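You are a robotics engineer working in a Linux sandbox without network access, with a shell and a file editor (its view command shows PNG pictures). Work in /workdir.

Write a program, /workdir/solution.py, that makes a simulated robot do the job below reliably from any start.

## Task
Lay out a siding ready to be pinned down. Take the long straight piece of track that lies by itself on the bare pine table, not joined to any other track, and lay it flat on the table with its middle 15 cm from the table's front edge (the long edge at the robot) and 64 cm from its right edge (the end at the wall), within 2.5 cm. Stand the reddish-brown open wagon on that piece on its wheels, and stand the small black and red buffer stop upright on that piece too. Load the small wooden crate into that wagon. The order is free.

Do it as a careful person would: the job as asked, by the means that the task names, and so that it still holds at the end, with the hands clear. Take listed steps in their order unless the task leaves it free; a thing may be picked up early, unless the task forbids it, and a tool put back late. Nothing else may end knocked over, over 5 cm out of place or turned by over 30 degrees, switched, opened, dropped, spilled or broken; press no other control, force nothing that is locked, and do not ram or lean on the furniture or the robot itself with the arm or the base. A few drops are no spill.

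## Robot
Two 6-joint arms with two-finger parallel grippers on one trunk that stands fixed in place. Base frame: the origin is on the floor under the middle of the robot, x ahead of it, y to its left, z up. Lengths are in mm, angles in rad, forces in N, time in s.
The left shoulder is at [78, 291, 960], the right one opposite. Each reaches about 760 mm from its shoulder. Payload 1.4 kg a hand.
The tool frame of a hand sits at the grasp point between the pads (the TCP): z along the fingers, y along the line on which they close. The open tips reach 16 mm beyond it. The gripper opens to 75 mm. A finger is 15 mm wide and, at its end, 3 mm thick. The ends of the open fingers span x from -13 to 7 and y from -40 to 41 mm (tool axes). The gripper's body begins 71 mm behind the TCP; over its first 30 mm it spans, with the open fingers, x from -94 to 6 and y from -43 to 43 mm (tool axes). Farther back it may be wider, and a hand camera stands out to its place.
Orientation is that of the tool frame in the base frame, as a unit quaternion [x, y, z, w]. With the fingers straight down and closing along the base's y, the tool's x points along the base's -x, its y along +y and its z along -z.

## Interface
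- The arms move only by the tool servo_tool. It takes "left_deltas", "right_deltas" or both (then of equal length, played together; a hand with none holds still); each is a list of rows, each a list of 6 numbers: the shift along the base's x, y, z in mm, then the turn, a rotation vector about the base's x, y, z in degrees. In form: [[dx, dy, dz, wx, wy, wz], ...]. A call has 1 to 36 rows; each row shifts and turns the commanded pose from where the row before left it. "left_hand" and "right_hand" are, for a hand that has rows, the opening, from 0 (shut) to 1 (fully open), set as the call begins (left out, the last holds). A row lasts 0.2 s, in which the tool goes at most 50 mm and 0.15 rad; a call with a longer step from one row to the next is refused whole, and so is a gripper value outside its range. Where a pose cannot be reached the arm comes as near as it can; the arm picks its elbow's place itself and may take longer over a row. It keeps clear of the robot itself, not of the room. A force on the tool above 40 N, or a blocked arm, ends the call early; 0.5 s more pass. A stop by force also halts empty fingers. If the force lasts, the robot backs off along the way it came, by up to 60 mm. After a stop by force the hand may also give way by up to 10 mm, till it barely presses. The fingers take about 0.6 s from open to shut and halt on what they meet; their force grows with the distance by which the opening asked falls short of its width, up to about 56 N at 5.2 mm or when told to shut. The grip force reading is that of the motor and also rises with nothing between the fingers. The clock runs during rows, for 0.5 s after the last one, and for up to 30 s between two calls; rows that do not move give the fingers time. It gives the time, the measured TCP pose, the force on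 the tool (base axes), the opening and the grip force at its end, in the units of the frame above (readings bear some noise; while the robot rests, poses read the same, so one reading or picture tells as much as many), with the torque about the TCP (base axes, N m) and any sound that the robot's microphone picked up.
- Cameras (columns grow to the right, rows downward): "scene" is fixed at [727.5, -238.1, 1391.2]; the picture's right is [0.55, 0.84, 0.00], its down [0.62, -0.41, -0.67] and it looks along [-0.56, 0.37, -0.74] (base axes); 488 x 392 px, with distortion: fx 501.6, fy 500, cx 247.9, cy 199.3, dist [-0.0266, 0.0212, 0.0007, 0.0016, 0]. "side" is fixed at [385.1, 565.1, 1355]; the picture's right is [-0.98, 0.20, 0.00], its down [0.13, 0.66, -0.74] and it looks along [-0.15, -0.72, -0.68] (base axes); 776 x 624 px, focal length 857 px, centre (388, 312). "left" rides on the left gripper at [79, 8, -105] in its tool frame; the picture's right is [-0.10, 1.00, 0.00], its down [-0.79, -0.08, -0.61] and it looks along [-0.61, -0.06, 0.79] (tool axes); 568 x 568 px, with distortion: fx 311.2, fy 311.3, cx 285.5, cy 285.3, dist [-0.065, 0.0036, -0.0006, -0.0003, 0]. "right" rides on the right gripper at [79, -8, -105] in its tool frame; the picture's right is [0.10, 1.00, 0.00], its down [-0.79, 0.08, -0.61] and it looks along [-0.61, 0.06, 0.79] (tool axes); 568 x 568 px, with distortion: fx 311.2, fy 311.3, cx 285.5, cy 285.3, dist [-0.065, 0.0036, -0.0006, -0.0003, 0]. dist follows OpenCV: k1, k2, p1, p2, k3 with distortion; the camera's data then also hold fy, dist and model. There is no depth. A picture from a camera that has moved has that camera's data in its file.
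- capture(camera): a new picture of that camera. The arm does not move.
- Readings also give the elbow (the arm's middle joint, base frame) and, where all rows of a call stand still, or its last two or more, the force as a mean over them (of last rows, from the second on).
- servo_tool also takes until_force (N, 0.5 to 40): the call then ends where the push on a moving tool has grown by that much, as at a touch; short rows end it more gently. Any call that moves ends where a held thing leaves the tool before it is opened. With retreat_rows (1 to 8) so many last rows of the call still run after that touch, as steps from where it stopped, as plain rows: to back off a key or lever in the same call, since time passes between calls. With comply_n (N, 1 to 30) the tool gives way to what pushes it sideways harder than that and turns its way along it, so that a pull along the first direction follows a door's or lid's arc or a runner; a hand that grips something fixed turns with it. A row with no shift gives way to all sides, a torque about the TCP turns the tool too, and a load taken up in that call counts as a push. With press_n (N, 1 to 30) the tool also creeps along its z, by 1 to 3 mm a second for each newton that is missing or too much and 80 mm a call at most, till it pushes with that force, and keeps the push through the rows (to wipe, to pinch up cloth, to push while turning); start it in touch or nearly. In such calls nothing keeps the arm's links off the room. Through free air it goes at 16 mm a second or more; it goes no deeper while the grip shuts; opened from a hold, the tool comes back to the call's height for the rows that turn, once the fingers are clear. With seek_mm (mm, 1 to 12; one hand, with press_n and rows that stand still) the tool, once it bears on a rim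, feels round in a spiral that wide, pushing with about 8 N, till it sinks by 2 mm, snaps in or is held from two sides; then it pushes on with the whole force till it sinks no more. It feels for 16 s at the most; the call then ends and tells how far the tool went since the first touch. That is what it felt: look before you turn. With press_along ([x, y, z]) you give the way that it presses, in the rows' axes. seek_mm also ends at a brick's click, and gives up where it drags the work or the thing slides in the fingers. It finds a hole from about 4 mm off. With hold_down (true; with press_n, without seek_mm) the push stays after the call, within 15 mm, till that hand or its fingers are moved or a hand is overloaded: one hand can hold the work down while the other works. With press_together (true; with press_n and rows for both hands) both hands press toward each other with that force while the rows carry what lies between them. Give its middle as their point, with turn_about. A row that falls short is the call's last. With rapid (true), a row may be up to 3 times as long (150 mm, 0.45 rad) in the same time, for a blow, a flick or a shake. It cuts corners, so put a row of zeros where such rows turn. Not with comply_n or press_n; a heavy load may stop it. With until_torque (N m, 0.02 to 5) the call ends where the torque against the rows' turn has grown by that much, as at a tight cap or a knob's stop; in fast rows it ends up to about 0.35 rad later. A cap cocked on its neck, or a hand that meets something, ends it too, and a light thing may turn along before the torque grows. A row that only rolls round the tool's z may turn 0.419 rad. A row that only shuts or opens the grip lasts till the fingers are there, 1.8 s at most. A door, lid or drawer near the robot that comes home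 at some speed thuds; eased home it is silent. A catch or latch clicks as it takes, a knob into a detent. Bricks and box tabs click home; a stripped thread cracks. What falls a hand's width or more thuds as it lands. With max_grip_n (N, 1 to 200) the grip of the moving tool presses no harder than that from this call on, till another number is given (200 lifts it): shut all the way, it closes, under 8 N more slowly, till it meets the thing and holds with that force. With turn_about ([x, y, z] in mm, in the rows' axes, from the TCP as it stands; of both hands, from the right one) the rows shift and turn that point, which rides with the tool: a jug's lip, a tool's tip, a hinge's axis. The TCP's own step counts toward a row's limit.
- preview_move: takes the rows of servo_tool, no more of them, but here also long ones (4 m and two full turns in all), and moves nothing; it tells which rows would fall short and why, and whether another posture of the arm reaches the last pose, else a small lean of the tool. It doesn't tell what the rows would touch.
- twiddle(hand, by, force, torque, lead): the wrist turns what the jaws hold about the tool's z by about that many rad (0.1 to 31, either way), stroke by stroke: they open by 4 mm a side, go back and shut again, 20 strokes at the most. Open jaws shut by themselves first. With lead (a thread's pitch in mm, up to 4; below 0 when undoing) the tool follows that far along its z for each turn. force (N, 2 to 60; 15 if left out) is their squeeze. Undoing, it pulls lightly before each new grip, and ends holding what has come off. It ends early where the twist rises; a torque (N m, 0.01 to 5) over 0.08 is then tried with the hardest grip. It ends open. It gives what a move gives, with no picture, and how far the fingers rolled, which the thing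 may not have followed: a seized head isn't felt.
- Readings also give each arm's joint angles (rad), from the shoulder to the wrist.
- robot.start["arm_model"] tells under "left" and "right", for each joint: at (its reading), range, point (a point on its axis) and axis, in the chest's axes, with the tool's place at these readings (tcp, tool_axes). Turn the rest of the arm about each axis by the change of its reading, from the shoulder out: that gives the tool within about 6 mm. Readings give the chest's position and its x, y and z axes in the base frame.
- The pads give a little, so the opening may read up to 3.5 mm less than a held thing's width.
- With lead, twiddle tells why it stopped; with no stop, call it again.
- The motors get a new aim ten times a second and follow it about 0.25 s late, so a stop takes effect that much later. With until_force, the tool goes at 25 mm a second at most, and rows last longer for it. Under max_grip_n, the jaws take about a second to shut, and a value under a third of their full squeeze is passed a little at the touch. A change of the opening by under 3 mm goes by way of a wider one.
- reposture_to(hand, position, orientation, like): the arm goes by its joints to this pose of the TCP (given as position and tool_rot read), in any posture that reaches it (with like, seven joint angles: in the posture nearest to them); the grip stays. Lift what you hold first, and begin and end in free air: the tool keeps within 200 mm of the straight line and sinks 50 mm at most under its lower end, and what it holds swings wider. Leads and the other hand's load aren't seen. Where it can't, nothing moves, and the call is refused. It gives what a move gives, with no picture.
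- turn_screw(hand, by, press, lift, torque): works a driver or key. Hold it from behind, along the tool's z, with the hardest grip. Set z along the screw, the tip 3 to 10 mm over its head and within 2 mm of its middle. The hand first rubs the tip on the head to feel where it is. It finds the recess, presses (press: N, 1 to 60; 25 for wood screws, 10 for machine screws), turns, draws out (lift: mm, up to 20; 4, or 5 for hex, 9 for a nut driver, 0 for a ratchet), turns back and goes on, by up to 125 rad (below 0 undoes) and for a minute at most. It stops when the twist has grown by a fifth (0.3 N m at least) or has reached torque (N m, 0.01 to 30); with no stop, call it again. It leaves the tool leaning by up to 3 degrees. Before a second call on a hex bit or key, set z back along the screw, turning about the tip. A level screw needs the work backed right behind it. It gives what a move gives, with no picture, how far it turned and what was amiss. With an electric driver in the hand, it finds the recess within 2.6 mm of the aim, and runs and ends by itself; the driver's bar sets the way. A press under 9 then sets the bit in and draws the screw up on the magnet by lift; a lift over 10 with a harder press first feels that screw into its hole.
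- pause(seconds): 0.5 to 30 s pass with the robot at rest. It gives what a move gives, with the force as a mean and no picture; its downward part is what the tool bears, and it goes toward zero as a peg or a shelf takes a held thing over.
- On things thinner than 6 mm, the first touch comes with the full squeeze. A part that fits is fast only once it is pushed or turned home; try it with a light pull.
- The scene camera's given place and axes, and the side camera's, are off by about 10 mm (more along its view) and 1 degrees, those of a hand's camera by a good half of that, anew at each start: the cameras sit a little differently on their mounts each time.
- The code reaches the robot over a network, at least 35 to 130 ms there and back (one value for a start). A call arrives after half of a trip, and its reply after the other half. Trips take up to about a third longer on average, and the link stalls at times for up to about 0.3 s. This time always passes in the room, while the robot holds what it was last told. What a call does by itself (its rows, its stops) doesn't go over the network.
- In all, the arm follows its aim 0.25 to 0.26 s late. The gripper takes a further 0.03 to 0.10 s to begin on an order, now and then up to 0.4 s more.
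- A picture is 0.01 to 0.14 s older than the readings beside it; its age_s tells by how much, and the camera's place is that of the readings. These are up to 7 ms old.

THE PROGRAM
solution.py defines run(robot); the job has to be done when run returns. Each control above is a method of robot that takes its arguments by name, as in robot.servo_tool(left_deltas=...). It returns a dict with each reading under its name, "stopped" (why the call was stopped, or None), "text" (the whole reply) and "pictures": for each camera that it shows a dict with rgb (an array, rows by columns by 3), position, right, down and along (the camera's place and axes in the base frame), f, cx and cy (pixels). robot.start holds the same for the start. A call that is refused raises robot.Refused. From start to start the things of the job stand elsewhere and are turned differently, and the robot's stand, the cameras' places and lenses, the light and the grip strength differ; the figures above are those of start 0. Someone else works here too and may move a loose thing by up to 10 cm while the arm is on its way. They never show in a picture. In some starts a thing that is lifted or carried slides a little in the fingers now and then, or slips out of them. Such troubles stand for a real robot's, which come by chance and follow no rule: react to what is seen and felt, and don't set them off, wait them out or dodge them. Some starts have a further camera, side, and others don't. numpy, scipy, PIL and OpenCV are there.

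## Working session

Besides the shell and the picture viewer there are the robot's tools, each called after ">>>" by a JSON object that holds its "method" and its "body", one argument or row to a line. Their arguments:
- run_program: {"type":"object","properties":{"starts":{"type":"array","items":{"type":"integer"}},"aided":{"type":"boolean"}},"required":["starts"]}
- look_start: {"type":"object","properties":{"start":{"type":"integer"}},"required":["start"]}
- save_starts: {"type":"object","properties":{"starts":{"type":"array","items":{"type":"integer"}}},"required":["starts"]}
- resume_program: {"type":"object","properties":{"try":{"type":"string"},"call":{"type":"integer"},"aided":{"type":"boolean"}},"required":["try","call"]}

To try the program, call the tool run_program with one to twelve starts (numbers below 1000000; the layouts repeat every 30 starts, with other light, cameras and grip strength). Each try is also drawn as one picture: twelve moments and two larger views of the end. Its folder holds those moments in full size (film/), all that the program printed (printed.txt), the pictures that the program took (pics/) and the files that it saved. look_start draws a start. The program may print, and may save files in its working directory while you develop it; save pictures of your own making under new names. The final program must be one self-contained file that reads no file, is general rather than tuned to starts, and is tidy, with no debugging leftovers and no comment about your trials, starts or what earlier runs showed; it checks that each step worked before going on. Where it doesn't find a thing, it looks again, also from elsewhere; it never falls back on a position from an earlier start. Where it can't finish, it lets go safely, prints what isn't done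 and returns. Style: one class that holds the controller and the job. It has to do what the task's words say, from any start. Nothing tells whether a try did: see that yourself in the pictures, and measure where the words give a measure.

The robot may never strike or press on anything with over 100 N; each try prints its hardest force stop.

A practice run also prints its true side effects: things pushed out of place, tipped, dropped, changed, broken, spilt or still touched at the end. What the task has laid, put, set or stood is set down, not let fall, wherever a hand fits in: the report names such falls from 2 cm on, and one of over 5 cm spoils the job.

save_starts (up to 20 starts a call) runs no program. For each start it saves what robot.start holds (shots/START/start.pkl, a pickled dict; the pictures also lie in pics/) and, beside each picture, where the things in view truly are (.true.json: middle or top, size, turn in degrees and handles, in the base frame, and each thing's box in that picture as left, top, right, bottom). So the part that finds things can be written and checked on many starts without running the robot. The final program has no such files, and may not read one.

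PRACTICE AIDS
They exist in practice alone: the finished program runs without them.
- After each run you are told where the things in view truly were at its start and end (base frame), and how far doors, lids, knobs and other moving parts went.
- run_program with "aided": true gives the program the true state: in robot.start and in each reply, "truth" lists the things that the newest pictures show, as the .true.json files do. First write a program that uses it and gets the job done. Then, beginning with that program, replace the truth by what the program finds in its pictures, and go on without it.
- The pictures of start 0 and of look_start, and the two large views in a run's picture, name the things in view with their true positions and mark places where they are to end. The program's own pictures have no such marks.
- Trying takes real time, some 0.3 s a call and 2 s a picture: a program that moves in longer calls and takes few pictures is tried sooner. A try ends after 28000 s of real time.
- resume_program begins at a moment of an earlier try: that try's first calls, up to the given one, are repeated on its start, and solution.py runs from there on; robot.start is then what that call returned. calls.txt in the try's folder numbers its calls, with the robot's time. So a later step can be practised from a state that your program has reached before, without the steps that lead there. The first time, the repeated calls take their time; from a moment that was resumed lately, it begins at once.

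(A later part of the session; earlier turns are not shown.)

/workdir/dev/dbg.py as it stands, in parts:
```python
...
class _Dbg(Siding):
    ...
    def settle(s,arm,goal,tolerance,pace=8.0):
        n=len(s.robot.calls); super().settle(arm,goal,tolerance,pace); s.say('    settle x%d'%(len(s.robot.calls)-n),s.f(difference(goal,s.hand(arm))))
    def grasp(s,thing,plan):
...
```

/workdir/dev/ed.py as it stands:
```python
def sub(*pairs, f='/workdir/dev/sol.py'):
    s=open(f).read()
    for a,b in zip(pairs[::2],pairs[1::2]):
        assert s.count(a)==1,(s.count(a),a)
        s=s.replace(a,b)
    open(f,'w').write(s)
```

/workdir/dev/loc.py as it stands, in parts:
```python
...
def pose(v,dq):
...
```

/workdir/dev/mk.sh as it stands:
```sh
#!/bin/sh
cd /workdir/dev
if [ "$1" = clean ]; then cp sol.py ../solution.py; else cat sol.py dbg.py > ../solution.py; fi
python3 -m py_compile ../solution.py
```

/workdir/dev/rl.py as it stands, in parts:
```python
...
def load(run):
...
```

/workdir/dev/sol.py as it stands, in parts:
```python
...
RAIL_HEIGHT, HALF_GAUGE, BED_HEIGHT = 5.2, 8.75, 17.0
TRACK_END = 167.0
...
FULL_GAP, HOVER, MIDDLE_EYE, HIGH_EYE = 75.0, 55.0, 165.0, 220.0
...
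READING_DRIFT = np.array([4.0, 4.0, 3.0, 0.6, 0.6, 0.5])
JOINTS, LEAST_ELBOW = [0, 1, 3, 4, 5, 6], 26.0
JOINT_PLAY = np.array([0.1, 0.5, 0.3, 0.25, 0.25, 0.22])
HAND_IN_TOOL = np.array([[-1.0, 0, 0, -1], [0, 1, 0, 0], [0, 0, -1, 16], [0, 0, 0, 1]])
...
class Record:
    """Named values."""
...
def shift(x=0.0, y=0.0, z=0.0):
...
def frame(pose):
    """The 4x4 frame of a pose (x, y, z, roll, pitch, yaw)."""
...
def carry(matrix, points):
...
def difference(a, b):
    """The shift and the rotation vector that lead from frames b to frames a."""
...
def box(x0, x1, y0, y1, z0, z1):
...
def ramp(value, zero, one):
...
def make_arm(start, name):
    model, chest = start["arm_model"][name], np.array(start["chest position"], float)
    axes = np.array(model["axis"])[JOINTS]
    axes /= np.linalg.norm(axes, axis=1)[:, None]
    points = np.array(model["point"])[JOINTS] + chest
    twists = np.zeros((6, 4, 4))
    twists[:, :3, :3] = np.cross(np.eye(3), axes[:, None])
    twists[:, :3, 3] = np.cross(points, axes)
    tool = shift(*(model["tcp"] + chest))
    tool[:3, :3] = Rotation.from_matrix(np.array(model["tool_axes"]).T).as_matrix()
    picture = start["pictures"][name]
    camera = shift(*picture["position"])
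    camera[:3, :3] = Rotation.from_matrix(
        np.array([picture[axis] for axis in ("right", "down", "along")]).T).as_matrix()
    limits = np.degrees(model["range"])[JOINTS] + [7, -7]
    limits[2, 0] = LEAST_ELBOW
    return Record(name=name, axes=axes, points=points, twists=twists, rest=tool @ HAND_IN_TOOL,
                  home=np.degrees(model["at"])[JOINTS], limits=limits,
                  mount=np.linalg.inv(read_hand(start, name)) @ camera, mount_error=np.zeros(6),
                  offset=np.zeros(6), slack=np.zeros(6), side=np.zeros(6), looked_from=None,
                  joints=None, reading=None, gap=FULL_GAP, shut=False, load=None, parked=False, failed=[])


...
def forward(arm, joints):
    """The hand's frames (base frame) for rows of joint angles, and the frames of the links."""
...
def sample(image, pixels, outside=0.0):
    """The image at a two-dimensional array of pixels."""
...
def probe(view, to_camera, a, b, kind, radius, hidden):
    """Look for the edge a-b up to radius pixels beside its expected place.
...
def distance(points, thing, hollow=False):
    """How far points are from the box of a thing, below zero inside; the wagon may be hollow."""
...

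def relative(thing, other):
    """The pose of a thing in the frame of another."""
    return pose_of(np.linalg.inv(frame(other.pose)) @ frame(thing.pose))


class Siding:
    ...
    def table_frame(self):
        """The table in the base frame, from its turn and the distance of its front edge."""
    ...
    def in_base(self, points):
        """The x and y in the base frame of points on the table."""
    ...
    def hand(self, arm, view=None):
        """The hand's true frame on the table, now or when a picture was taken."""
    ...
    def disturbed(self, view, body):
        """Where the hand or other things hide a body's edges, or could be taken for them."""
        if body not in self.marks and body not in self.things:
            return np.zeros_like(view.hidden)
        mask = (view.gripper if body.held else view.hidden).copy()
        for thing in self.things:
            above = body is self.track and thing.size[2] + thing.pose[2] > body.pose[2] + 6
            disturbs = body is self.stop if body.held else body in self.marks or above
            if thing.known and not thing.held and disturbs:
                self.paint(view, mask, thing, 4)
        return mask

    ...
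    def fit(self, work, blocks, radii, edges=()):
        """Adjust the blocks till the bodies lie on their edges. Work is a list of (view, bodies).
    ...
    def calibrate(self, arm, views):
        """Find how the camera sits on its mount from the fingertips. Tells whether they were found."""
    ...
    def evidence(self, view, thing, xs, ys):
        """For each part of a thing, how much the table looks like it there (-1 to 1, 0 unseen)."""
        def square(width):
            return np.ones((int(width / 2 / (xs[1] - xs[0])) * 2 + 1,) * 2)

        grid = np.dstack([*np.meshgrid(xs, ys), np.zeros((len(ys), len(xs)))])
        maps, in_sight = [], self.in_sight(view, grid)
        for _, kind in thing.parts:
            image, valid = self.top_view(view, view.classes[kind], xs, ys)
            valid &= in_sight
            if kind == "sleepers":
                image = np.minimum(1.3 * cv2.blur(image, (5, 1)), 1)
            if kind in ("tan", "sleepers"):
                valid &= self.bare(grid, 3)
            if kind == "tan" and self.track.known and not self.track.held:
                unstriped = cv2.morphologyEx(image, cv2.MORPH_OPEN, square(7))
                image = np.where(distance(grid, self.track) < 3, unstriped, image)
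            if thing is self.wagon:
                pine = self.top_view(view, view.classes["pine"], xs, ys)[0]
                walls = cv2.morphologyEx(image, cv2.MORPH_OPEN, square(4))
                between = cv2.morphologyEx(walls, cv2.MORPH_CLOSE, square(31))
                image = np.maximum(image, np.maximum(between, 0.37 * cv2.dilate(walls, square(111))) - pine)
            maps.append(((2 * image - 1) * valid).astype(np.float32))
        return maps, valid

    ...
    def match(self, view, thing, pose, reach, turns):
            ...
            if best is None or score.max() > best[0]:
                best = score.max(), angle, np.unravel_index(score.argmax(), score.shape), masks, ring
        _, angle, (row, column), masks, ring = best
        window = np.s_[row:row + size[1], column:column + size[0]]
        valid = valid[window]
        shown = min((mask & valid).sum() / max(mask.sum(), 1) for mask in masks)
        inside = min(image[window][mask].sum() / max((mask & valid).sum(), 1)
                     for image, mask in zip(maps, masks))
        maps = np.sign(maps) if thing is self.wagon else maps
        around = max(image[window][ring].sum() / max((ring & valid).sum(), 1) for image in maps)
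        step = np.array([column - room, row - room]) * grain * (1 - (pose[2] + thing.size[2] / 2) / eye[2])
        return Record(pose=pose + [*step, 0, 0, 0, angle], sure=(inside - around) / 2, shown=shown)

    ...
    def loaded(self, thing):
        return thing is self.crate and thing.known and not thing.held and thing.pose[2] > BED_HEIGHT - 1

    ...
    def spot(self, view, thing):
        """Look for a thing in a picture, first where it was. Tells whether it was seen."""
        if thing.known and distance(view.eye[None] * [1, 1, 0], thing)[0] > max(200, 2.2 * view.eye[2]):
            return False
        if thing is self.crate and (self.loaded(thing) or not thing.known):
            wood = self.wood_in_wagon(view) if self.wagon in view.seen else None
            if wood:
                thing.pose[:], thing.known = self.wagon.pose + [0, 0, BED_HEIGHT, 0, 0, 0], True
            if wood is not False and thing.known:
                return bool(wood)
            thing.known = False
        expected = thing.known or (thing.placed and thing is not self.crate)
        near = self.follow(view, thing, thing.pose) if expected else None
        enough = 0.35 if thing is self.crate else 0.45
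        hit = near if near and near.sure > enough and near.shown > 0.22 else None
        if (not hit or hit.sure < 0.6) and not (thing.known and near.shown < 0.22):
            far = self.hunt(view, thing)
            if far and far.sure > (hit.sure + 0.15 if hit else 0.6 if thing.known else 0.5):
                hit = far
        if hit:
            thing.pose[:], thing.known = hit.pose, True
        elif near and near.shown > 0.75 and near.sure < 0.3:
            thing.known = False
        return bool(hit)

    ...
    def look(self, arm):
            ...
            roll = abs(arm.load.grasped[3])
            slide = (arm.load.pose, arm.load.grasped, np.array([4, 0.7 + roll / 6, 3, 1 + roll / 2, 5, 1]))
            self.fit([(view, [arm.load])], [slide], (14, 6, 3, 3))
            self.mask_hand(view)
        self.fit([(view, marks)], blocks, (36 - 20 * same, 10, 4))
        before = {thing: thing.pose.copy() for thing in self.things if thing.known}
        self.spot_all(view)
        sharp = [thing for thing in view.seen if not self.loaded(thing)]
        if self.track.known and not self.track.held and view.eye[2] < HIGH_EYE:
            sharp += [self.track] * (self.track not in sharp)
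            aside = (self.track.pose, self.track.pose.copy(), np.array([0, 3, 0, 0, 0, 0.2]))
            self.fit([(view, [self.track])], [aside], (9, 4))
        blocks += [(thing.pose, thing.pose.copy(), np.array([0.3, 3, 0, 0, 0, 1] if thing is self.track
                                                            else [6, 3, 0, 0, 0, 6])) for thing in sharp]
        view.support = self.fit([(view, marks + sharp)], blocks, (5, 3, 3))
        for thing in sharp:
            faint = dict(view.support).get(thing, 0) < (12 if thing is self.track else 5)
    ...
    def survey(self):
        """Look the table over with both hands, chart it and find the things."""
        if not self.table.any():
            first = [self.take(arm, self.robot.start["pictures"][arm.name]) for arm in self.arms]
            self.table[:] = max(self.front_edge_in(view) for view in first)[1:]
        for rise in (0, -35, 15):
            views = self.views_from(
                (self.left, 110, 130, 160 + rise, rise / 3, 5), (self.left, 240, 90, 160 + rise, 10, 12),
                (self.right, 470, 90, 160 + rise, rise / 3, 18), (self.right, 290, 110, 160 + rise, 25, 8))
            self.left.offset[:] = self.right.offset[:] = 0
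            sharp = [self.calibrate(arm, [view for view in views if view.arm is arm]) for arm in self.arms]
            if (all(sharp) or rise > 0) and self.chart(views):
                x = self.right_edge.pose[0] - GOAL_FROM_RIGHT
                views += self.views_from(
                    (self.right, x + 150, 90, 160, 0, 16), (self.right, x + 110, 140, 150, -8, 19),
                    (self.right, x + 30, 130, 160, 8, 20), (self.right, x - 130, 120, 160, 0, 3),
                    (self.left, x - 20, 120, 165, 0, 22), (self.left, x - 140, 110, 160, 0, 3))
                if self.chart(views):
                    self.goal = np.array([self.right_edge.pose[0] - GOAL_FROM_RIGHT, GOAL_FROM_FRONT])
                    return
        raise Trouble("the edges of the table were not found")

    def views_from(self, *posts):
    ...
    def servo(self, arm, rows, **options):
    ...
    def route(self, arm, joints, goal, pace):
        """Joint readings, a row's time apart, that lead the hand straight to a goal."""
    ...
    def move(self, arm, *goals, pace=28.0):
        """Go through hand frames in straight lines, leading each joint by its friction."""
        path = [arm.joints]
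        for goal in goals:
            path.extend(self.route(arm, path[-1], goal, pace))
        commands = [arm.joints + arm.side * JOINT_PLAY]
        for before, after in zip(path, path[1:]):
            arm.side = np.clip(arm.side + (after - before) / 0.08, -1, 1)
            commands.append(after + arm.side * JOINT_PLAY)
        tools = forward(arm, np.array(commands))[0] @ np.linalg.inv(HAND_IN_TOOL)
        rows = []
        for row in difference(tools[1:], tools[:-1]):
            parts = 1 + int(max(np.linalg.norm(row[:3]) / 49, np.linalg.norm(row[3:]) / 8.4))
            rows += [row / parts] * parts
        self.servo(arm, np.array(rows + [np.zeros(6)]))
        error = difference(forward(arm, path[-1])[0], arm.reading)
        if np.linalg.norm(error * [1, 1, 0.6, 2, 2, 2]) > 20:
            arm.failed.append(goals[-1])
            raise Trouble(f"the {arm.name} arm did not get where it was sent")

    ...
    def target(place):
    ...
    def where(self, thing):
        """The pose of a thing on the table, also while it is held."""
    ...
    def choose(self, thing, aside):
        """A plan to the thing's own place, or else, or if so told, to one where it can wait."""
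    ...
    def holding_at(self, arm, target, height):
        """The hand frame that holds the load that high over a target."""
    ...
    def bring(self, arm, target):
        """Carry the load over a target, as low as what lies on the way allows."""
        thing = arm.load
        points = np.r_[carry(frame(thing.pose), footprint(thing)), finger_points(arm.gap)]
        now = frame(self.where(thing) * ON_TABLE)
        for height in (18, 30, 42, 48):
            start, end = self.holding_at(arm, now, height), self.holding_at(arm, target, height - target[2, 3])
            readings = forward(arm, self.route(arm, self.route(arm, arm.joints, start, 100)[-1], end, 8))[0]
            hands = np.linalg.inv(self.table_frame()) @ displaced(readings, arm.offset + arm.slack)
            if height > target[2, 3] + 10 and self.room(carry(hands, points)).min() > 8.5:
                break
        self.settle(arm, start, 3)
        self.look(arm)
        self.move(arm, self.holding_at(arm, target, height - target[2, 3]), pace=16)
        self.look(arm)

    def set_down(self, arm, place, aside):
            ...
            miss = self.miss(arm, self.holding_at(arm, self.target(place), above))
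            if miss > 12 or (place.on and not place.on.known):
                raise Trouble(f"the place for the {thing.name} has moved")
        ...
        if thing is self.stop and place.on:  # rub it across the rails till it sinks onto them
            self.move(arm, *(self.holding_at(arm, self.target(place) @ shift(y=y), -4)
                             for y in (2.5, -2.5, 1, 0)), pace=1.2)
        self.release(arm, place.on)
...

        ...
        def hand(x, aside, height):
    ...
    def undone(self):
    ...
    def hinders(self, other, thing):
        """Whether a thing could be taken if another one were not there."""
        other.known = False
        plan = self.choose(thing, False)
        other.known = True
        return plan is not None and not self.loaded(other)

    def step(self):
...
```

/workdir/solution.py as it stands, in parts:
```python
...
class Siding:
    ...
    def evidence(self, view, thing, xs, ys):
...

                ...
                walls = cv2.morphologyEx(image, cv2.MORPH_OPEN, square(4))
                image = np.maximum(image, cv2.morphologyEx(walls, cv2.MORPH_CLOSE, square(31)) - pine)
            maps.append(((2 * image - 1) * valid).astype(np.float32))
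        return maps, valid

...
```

```bash
cd /workdir/dev; cat > p.py <<'EOF'
from ed import sub
sub('''                between = cv2.morphologyEx(walls, cv2.MORPH_CLOSE, square(31))
                image = np.maximum(image, np.maximum(between, 0.37 * cv2.dilate(walls, square(111))) - pine)
''','''                image = np.maximum(image, cv2.morphologyEx(walls, cv2.MORPH_CLOSE, square(31)) - pine)
''',
'''        maps = np.sign(maps) if thing is self.wagon else maps
''','',
'''        enough = 0.35 if thing is self.crate else 0.45
''','''        enough = {self.wagon: 0.25, self.crate: 0.35}.get(thing, 0.45)
''',
'near.shown > 0.75 and near.sure < 0.3:','near.shown > 0.75 and near.sure < enough - 0.15:',
'''offset=np.zeros(6), slack=np.zeros(6), side=np.zeros(6), looked_from=None,
                  joints=None, reading=None, gap=FULL_GAP, shut=False, load=None, parked=False, failed=[])''',
'''offset=np.zeros(6), slack=np.zeros(6), side=np.zeros(6), strain=np.zeros(6),
                  looked_from=None, joints=None, reading=None, gap=FULL_GAP, shut=False, load=None,
                  parked=False, failed=[])''',
'''        """Go through hand frames in straight lines, leading each joint by its friction."""
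        path = [arm.joints]
''','''        """Go through hand frames in straight lines, leading each joint by its friction.

        What short moves fall short by adds up in the command as strain, which is kept small.
        """
        path, start = [arm.joints], arm.reading
''',
'''        self.servo(arm, np.array(rows + [np.zeros(6)]))
        error = difference(forward(arm, path[-1])[0], arm.reading)
''','''        relief = arm.strain * (1 - MOST_STRAIN / max(np.linalg.norm(arm.strain), MOST_STRAIN))
        arm.strain -= relief
        self.servo(arm, np.r_[np.array(rows) - relief / len(rows), np.zeros((1, 6))])
        error = difference(forward(arm, path[-1])[0], arm.reading)
        arm.strain = (arm.strain + error) * (np.linalg.norm(difference(arm.reading, start)) < 12)
''',
'''JOINTS, LEAST_ELBOW = [0, 1, 3, 4, 5, 6], 26.0
''','''JOINTS, LEAST_ELBOW, MOST_STRAIN = [0, 1, 3, 4, 5, 6], 26.0, 7.0
''',
'''        for height in (18, 30, 42, 48):
''','''        for height in (18, 30, 42, 48) if all(other.known for other in self.things) else (44,):
''',
'''            parts = 1 + int(max(np.linalg.norm(row[:3]) / 49, np.linalg.norm(row[3:]) / 8.4))''',
'''            parts = 1 + int(max(np.linalg.norm(row[:3]) / 45, np.linalg.norm(row[3:]) / 7.5))''')
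EOF
python3 p.py; cat >> dbg.py <<'EOF'
EOF
sed -i "s/s.f(difference(goal,s.hand(arm))))/s.f(difference(goal,s.hand(arm))),'strain',s.f(arm.strain[:3]),'%.1f'%np.linalg.norm(arm.strain))/" dbg.py; grep -n "strain" dbg.py sol.py | cut -c1-150; python3 res.py 029_start46 142
```

```text
dbg.py:70:        n=len(s.robot.calls); super().settle(arm,goal,tolerance,pace); s.say('    settle x%d'%(len(s.robot.calls)-n),s.f(difference(goal,s.h
sol.py:161:                  offset=np.zeros(6), slack=np.zeros(6), side=np.zeros(6), strain=np.zeros(6),
sol.py:934:        What short moves fall short by adds up in the command as strain, which is kept small.
sol.py:948:        relief = arm.strain * (1 - MOST_STRAIN / max(np.linalg.norm(arm.strain), MOST_STRAIN))
sol.py:949:        arm.strain -= relief
sol.py:952:        arm.strain = (arm.strain + error) * (np.linalg.norm(difference(arm.reading, start)) < 12)
resume at call 141
```

>>> {"method": "resume_program", "body": {
  "try": "029_start46",
  "call": 141,
  "aided": true
}}

```text
start 46: the program ran to its end; ended at 317 s after 44 calls; force stops 0; side effects: none; picture: runs/030_start46/film.png
truly, at the start (base frame, mm): long straight track middle [339.0, -42.0, 752.0], turned -45.0 degrees; open wagon middle [447.0, -13.0, 766.0], turned 111.0 degrees; buffer stop middle [267.0, 187.0, 759.0], turned -41.0 degrees; model crate middle [534.0, 35.0, 758.0], turned 68.0 degrees; brown wagon bed top [447.0, -13.0, 767.0], turned 111.0 degrees; curved track middle [450.0, 270.0, 762.0], turned -22.0 degrees; long straight track middle [185.0, 468.0, 762.0], turned -45.0 degrees; pin hammer middle [677.0, 402.0, 768.0], turned -21.0 degrees
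truly, at the end (base frame, mm): long straight track middle [417.0, -9.0, 752.0], turned -45.0 degrees; open wagon middle [421.0, -13.0, 771.0], turned 135.0 degrees; buffer stop middle [327.0, 81.0, 762.0], turned -45.0 degrees; model crate middle [427.0, -20.0, 782.0], turned 134.0 degrees; brown wagon bed top [421.0, -13.0, 772.0], turned 135.0 degrees; long straight track middle [185.0, 468.0, 762.0], turned -45.0 degrees; model locomotive middle [111.0, 542.0, 791.0], turned -45.0 degrees; thin-nosed pliers middle [238.0, 659.0, 765.0], turned 17.0 degrees; pliers handle middle [237.0, 677.0, 765.0], turned to 11.0 degrees (shut 11.0, open 0.0); curved track middle [450.0, 270.0, 762.0], turned -22.0 degrees; pin hammer middle [677.0, 402.0, 768.0], turned -21.0 degrees; pin packet middle [454.0, 723.0, 765.0]; curved track middle [-14.0, 736.0, 762.0], turned -67.0 degrees
truly, parts that move: pliers handle turns from 11 (shut) to 0 (open) degrees: 11 at the start, 11 to 11 on the way, 11 at the end; speed knob turns from 0 (shut) to 270 (open) degrees: 0 at the start, 0 to 0 on the way, 0 at the end; direction switch turns from -22 (shut) to 22 (open) degrees: -22 at the start, -22 to -22 on the way, -22 at the end
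The siding is laid out.
```

```bash
cd /workdir/dev; cut -c1-230 ../runs/030_start46/log.txt | head -60
```

```text
  1   251s   look r tip 365.5 262.1 59.0  cr(354.4 262.4 21.4) b143b12c29 T trk(301 288) 
  1   251s TRANSFER crate 
  3   253s   look r tip 353.1 258.2 47.2  tr(304.0 161.1 0.2) cr(354.4 261.8 28.5) b152b11c27 T trk(301 288) 
  3   253s grasp crate right cost 13.2 hold 0.0 0.0 13.5 32.0 -0.0 90.0 gap 38.0 to wagon 0.0 0.0 17.0 0.0 0.0 270.0
  6   258s     settle x2 -0.1 -0.0 -0.7 -0.2 -0.1 0.1 strain -0.1 0.0 -0.7 0.8
  7   258s   look r tip 351.8 262.9 23.5  cr(354.8 262.0 22.8) b156b8c34t13 T trk(301 288) 
 11   263s     settle x4 0.5 1.7 2.9 0.2 0.2 0.3 strain 3.0 1.6 6.8 7.6
 12   263s   look r tip 355.5 258.7 18.6  tr(304.0 160.2 0.4) cr(353.5 262.2 28.8) b136b8c21 T trk(301 288) 
 14   266s     settle x2 -0.5 -0.5 -0.3 0.0 -0.2 0.1 strain -0.8 -0.0 -0.3 0.8
 15   266s   look r tip 353.0 264.5 24.5  cr(354.4 262.1 28.1) b155b8c32t14 T trk(301 288) 
 19   270s     settle x4 0.4 -1.2 -3.3 -0.1 -0.1 -0.1 strain -2.2 -3.6 -9.6 10.5
 20   270s   look r tip 353.4 263.7 17.0  cr(354.2 262.1 27.8) b147b9c29t18 T trk(301 288) 
 22   274s   held gap 17.2 -9.9 -0.0 -12.8 0.0 32.1 -90.0
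 25   279s     settle x3 0.2 -0.4 -4.0 -0.1 0.1 -0.1 strain 2.0 1.2 2.2 3.2
 26   279s   look r tip 358.0 265.7 62.6  HELD(0.0 0.0 0.0 0.0 0.0 0.0) at(358.7 264.3 46.5 0.1 0.3 27.8) b172b11 T crate rel 56.6 114.6 52.0 yaw -63 tilt 1
 28   283s   look r tip 301.6 156.4 52.6  tr(302.1 152.1 0.4) wa(306.4 153.6 -180.9) HELD(0.0 0.0 0.0 0.0 0.0 0.0) at(303.1 156.4 36.5 0.5 0.2 85.8) f64b95t67w54 T crate rel 9.2 2.1 47.0 yaw -4 tilt 2
 31   287s     settle x3 0.7 0.3 1.2 -0.1 -0.1 0.1 strain -1.5 -3.0 -4.8 6.0
 32   287s   look r tip 304.1 153.8 55.8  tr(302.1 152.3 0.1) wa(305.8 153.7 -181.2) HELD(0.0 0.0 0.0 0.0 0.0 0.0) at(305.6 153.8 39.6 0.1 0.2 89.0) f69b95t68w50 T crate rel 12.7 0.0 50.0 yaw -1 tilt 1
 34   291s   release at 305.4 153.4 25.3 -0.0 -0.3 88.7 F [-0.7, -0.6, 2.2]
 38   295s   look r tip 304.5 153.2 59.5  tr(302.1 152.6 -0.1) wa(304.7 153.7 -181.2) cr(304.1 153.7 -181.2) f70b91t69w68 T trk(301 288) 
 38   295s DONE crate placed True rel 2.1 1.1 22.2 0.0 0.0 178.9 goal 304.6 150.0 T crate rel 14.8 -0.7 32.0 yaw -1 tilt 0
 38   295s look_over ['buffer stop']
 41   308s   look r tip 174.6 119.4 162.4  tr(302.1 147.5 0.2) wa(306.5 146.8 -179.8) bu(172.4 146.7 0.6) cr(309.4 148.1 -178.2) f98p50b113b27t93w52b36 T trk(301 288) 
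 41   308s look_over ['track', 'wagon', 'buffer stop', 'crate']
 43   309s   look r tip 173.2 129.2 164.1  tr(302.2 147.4 0.1) wa(306.8 146.6 -180.0) bu(172.5 146.7 0.3) cr(307.4 146.8 -179.8) f99p46b107b28t92w47b35 T trk(301 288) 
```

```bash
cd /workdir/dev; sed -i 's/self.target(place) @ shift(y=y), -4)/self.target(place) @ shift(y=y), -6)/; s/for y in (2.5, -2.5, 1, 0)), pace=1.2)/for y in (3, -3, 1.5, 0)), pace=1.2)/' sol.py; awk 'length>105{print FNR": "$0}' sol.py
```

```text
342:         "track", rails + ends, [(box(-TRACK_END, TRACK_END, -15, 15, 0, 2), "sleepers")], size=(172.5, 15, RAIL_HEIGHT),
421:         return carry(self.table_frame(), np.atleast_2d(points)[..., :3])[..., :2].reshape(*points.shape[:-1], 2)
508:             found = [probe(view, to_camera, a, b, kind, radius, hidden * (not body.held or kind != "red"))
637:         step = np.array([column - room, row - room]) * grain * (1 - (pose[2] + thing.size[2] / 2) / eye[2])
642:         xs, ys = np.arange(-200, self.board.pose[0] + 200, 3.0), np.arange(0, self.board.pose[1] + 30, 3.0)
674:         on_track = self.track.known and not self.track.held and distance(pose[None, :3], self.track)[0] < 1
704:         wood = cv2.blur(sample(view.classes["tan"], pixels) * shown, (11, 11), borderType=cv2.BORDER_CONSTANT)
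746:             slide = (arm.load.pose, arm.load.grasped, np.array([4, 0.7 + roll / 6, 3, 1 + roll / 2, 5, 1]))
859:                 (self.right, 470, 90, 160 + rise, rise / 3, 18), (self.right, 290, 110, 160 + rise, 25, 8))
861:             sharp = [self.calibrate(arm, [view for view in views if view.arm is arm]) for arm in self.arms]
900:             reply = self.robot.servo_tool(**{arm.name + "_deltas": rows[first:first + 36].tolist()}, **options)
1010:         others = [thing for thing in self.things if thing.known and not thing.held and thing not in ignored]
1031:         place_cost = [place.cost for place in places] + np.where(free < 5, np.inf, 6 * ramp(free, 30, 5) ** 2)
1062:                 best = Record(cost=cost[k], arm=arm, hold=holds[i[k]], gap=gaps[i[k]], place=places[j[k]])
1079:             return [place(self.track, x, 0, RAIL_HEIGHT, yaw, 5.2 - abs(x) / 25 + 3 * ((x > 0) == (yaw > 0)))
1107:         return [Record(on=None, pose=poses[i], cost=costs[i]) for i in np.flatnonzero((clear > 14) & ~futile)]
1162:             self.move(arm, shift(z=-3 - 2 * min(thing.misses, 3)) @ frame(thing.pose) @ plan.hold, pace=3)
1193:             start, end = self.holding_at(arm, now, height), self.holding_at(arm, target, height - target[2, 3])
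1194:             readings = forward(arm, self.route(arm, self.route(arm, arm.joints, start, 100)[-1], end, 8))[0]
1368:             movable = [other for other in self.things[1:] if other is not thing and self.hinders(other, thing)]
1372:         if thing is self.stop and self.in_base(thing.pose)[0] < 250 and not self.choose(thing, bool(movable)):
1390:             print("Not done:", ", ".join(f"the {thing.name} is not in its place" for thing in self.undone())
```

```bash
cd /workdir/dev; cat > p.py <<'EOF'
from ed import sub
sub('''        "track", rails + ends, [(box(-TRACK_END, TRACK_END, -15, 15, 0, 2), "sleepers")], size=(172.5, 15, RAIL_HEIGHT),
        period=180, force=30,
''','''        "track", rails + ends, [(box(-TRACK_END, TRACK_END, -15, 15, 0, 2), "sleepers")],
        size=(172.5, 15, RAIL_HEIGHT), period=180, force=30,
''',
'''        return carry(self.table_frame(), np.atleast_2d(points)[..., :3])[..., :2].reshape(*points.shape[:-1], 2)
''','''        table = self.table_frame()
        return points[..., :2] @ table[:2, :2].T + table[:2, 3]
''',
'''            found = [probe(view, to_camera, a, b, kind, radius, hidden * (not body.held or kind != "red"))
                     for a, b, kind in edges]
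''','''            found = [probe(view, to_camera, a, b, kind, radius,
                           hidden * (not body.held or kind != "red")) for a, b, kind in edges]
''',
'''        step = np.array([column - room, row - room]) * grain * (1 - (pose[2] + thing.size[2] / 2) / eye[2])
''','''        step = (np.array([column, row]) - room) * grain * (1 - (pose[2] + thing.size[2] / 2) / eye[2])
''',
'''        xs, ys = np.arange(-200, self.board.pose[0] + 200, 3.0), np.arange(0, self.board.pose[1] + 30, 3.0)
''','''        xs = np.arange(-200, self.board.pose[0] + 200, 3.0)
        ys = np.arange(0, self.board.pose[1] + 30, 3.0)
''',
'''        on_track = self.track.known and not self.track.held and distance(pose[None, :3], self.track)[0] < 1
        pose[2] = RAIL_HEIGHT * on_track
''','''        pose[2] = RAIL_HEIGHT * (lies(self.track) and distance(pose[None, :3], self.track)[0] < 1)
''',
'''        wood = cv2.blur(sample(view.classes["tan"], pixels) * shown, (11, 11), borderType=cv2.BORDER_CONSTANT)
        return True if wood.max() > 0.7 else False if shown.mean() > 0.9 and wood.max() < 0.3 else None
''','''        wood = sample(view.classes["tan"], pixels) * shown
        wood = cv2.blur(wood, (11, 11), borderType=cv2.BORDER_CONSTANT).max()
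        return True if wood > 0.7 else False if shown.mean() > 0.9 and wood < 0.3 else None
''',
'''            slide = (arm.load.pose, arm.load.grasped, np.array([4, 0.7 + roll / 6, 3, 1 + roll / 2, 5, 1]))
            self.fit([(view, [arm.load])], [slide], (14, 6, 3, 3))
''','''            slide = np.array([4, 0.7 + roll / 6, 3, 1 + roll / 2, 5, 1])
            self.fit([(view, [arm.load])], [(arm.load.pose, arm.load.grasped, slide)], (14, 6, 3, 3))
''',
'''            views = self.views_from(
                (self.left, 110, 130, 160 + rise, rise / 3, 5), (self.left, 240, 90, 160 + rise, 10, 12),
                (self.right, 470, 90, 160 + rise, rise / 3, 18), (self.right, 290, 110, 160 + rise, 25, 8))
''','''            z = 160 + rise
            views = self.views_from(
                (self.left, 110, 130, z, rise / 3, 5), (self.left, 240, 90, z, 10, 12),
                (self.right, 470, 90, z, rise / 3, 18), (self.right, 290, 110, z, 25, 8))
''',
'''            sharp = [self.calibrate(arm, [view for view in views if view.arm is arm]) for arm in self.arms]
''','''            sharp = [self.calibrate(self.left, views[:2]), self.calibrate(self.right, views[2:])]
''',
'''            reply = self.robot.servo_tool(**{arm.name + "_deltas": rows[first:first + 36].tolist()}, **options)
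''','''            options[arm.name + "_deltas"] = rows[first:first + 36].tolist()
            reply = self.robot.servo_tool(**options)
''',
'''        others = [thing for thing in self.things if thing.known and not thing.held and thing not in ignored]
''','''        others = [thing for thing in self.things if lies(thing) and thing not in ignored]
''',
'''        place_cost = [place.cost for place in places] + np.where(free < 5, np.inf, 6 * ramp(free, 30, 5) ** 2)
''','''        place_cost = np.where(free < 5, np.inf, 6 * ramp(free, 30, 5) ** 2) + [p.cost for p in places]
''',
'''                best = Record(cost=cost[k], arm=arm, hold=holds[i[k]], gap=gaps[i[k]], place=places[j[k]])
''','''                best = Record(cost=cost[k], arm=arm, hold=holds[i[k]], gap=gaps[i[k]],
                              place=places[j[k]])
''',
'''            return [place(self.track, x, 0, RAIL_HEIGHT, yaw, 5.2 - abs(x) / 25 + 3 * ((x > 0) == (yaw > 0)))
                    for x in (-130, -110, -85, -60, 60, 85, 110, 130) for yaw in (0, 180)]
''','''            return [place(self.track, side * x, 0, RAIL_HEIGHT, yaw,
                          (130 - x) / 25 + 3 * ((side > 0) == (yaw > 0)))
                    for side in (-1, 1) for x in (130, 110, 85, 60) for yaw in (0, 180)]
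''',
'''        return [Record(on=None, pose=poses[i], cost=costs[i]) for i in np.flatnonzero((clear > 14) & ~futile)]
''','''        good = (clear > 14) & ~futile
        return [Record(on=None, pose=pose, cost=cost) for pose, cost in zip(poses[good], costs[good])]
''',
'''            self.move(arm, shift(z=-3 - 2 * min(thing.misses, 3)) @ frame(thing.pose) @ plan.hold, pace=3)
''','''            press = 3 + 2 * min(thing.misses, 3)
            self.move(arm, shift(z=-press) @ frame(thing.pose) @ plan.hold, pace=3)
''',
'''            start, end = self.holding_at(arm, now, height), self.holding_at(arm, target, height - target[2, 3])
            readings = forward(arm, self.route(arm, self.route(arm, arm.joints, start, 100)[-1], end, 8))[0]
''','''            start = self.holding_at(arm, now, height)
            end = self.holding_at(arm, target, height - target[2, 3])
            lifted = self.route(arm, arm.joints, start, 100)[-1]
            readings = forward(arm, self.route(arm, lifted, end, 8))[0]
''',
'''            movable = [other for other in self.things[1:] if other is not thing and self.hinders(other, thing)]
''','''            movable = [other for other in self.things[1:] if self.hinders(other, thing)]
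''',
'''        other.known = False
        plan = self.choose(thing, False)
        other.known = True
        return plan is not None and not self.loaded(other)
''','''        if other is thing or self.loaded(other):
            return False
        other.known = False
        plan = self.choose(thing, False)
        other.known = True
        return plan is not None
''',
'''        if thing is self.stop and self.in_base(thing.pose)[0] < 250 and not self.choose(thing, bool(movable)):
''','''        by_plate = thing is self.stop and self.in_base(thing.pose)[0] < 250
        if by_plate and not self.choose(thing, bool(movable)):
''',
'''            print("Not done:", ", ".join(f"the {thing.name} is not in its place" for thing in self.undone())
                  or "the last check")
''','''            faults = [f"the {thing.name} is not in its place" for thing in self.undone()]
            print("Not done:", ", ".join(faults) or "the last check")
''',
'''def relative(thing, other):
''','''def lies(thing):
    """Whether a thing is known to lie somewhere, and not in a hand."""
    return thing.known and not thing.held


def relative(thing, other):
''',
'''            if thing.known and not thing.held and disturbs:''','''            if lies(thing) and disturbs:''',
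'''kind == "tan" and self.track.known and not self.track.held:''','''kind == "tan" and lies(self.track):''',
'''thing is self.crate and thing.known and not thing.held and thing.pose[2]''','''thing is self.crate and lies(thing) and thing.pose[2]''',
'''        if self.track.known and not self.track.held and view.eye[2] < HIGH_EYE:''','''        if lies(self.track) and view.eye[2] < HIGH_EYE:''')
EOF
python3 p.py; awk 'length>104{print FNR": "$0}' sol.py; ./mk.sh; timeout 500 python3 t6.py 2>&1 | tail -5 | cut -c1-200; python3 e19.py 029_start47 | cut -c1-150
```

```text
22: LOOKOUTS = [(-130, 0, 5), (40, 0, 8), (-270, 0, 0), (90, 70, 5), (-90, 70, 0), (170, 0, 20), (0, -40, 5),
33: HAND_HULL = np.array([[x, k * y, z] for x, y, z in ((-8, 26, 0), (26, 30, 0), (-8, 38, 65), (86, 50, 65),
355:         "crate", (), [(box(-8.8, 8.8, -8.8, 8.8, 0, 16.3), "tan")], size=(9, 9, 16), period=90, force=12,
556:         shifts, scores = np.mgrid[-26:27, -17:18, -17:18].reshape(3, 53, -1)[::-1].transpose(1, 2, 0), []
559:             contrast = np.clip(sample(dark, pixels - normal) - sample(dark, pixels + normal), -0.1, 0.25)
617:             shapes.append([eye[:2] + (p[:, :2] - eye[:2]) * eye[2] / (eye[2] - p[:, 2:]) for p in parts])
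685:         """The match of the track near a pose. A turn or lengthwise shift counts only if enough shows."""
747:         same = 0 if arm.looked_from is None else np.exp(-np.abs(arm.joints - arm.looked_from).max() / 20)
765:                                                             else [6, 3, 0, 0, 0, 6])) for thing in sharp]
848:         self.board_end.pose[:3], self.board_end.known = (x, self.board.pose[1], BOARD_HEIGHT), votes > 15
1048:                 options = [(hand_frame(x, 0, z + 6 * abs(np.sin(np.radians(lean))), heading, lean, roll),
1376:         if not self.undone() or (not self.track_laid() and (self.track.placed or not self.in_the_way())):
25 cr>:l c2 l0 g20 | wa>:l c5 l24 g20 | tr:r c2 l0 g20 | wa:l c4 l16 g20 | bu:l c1 l0 g20 | cr:l c9 l8 g20 4s
26 cr>:l c2 l0 g20 | wa>:l c5 l24 g20 | tr:r c8 l0 g20 | wa:l c6 l24 g20 | bu:r c5 l0 g10 | cr:r c11 l16 g20 4s
27 wa>:l c1 l0 g20 | bu>:l c3 l0 g20 | cr>:l c4 l16 g20 | tr:l c0 l0 g20 | wa:l c0 l0 g20 | bu:l c0 l0 g20 | cr:l c10 l16 g20 8s
28 wa>:l c2 l0 g20 | cr>:l c3 l16 g20 | tr:r c2 l0 g20 | wa:l c3 l0 g20 | bu:l c6 l32 g20 | cr:l c10 l16 g20 4s
29 wa>:l c2 l0 g20 | cr>:l c4 l16 g20 | tr:r c3 l0 g20 | wa:l c2 l0 g20 | bu:l c3 l8 g20 | cr:l c10 l16 g20 4s
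```

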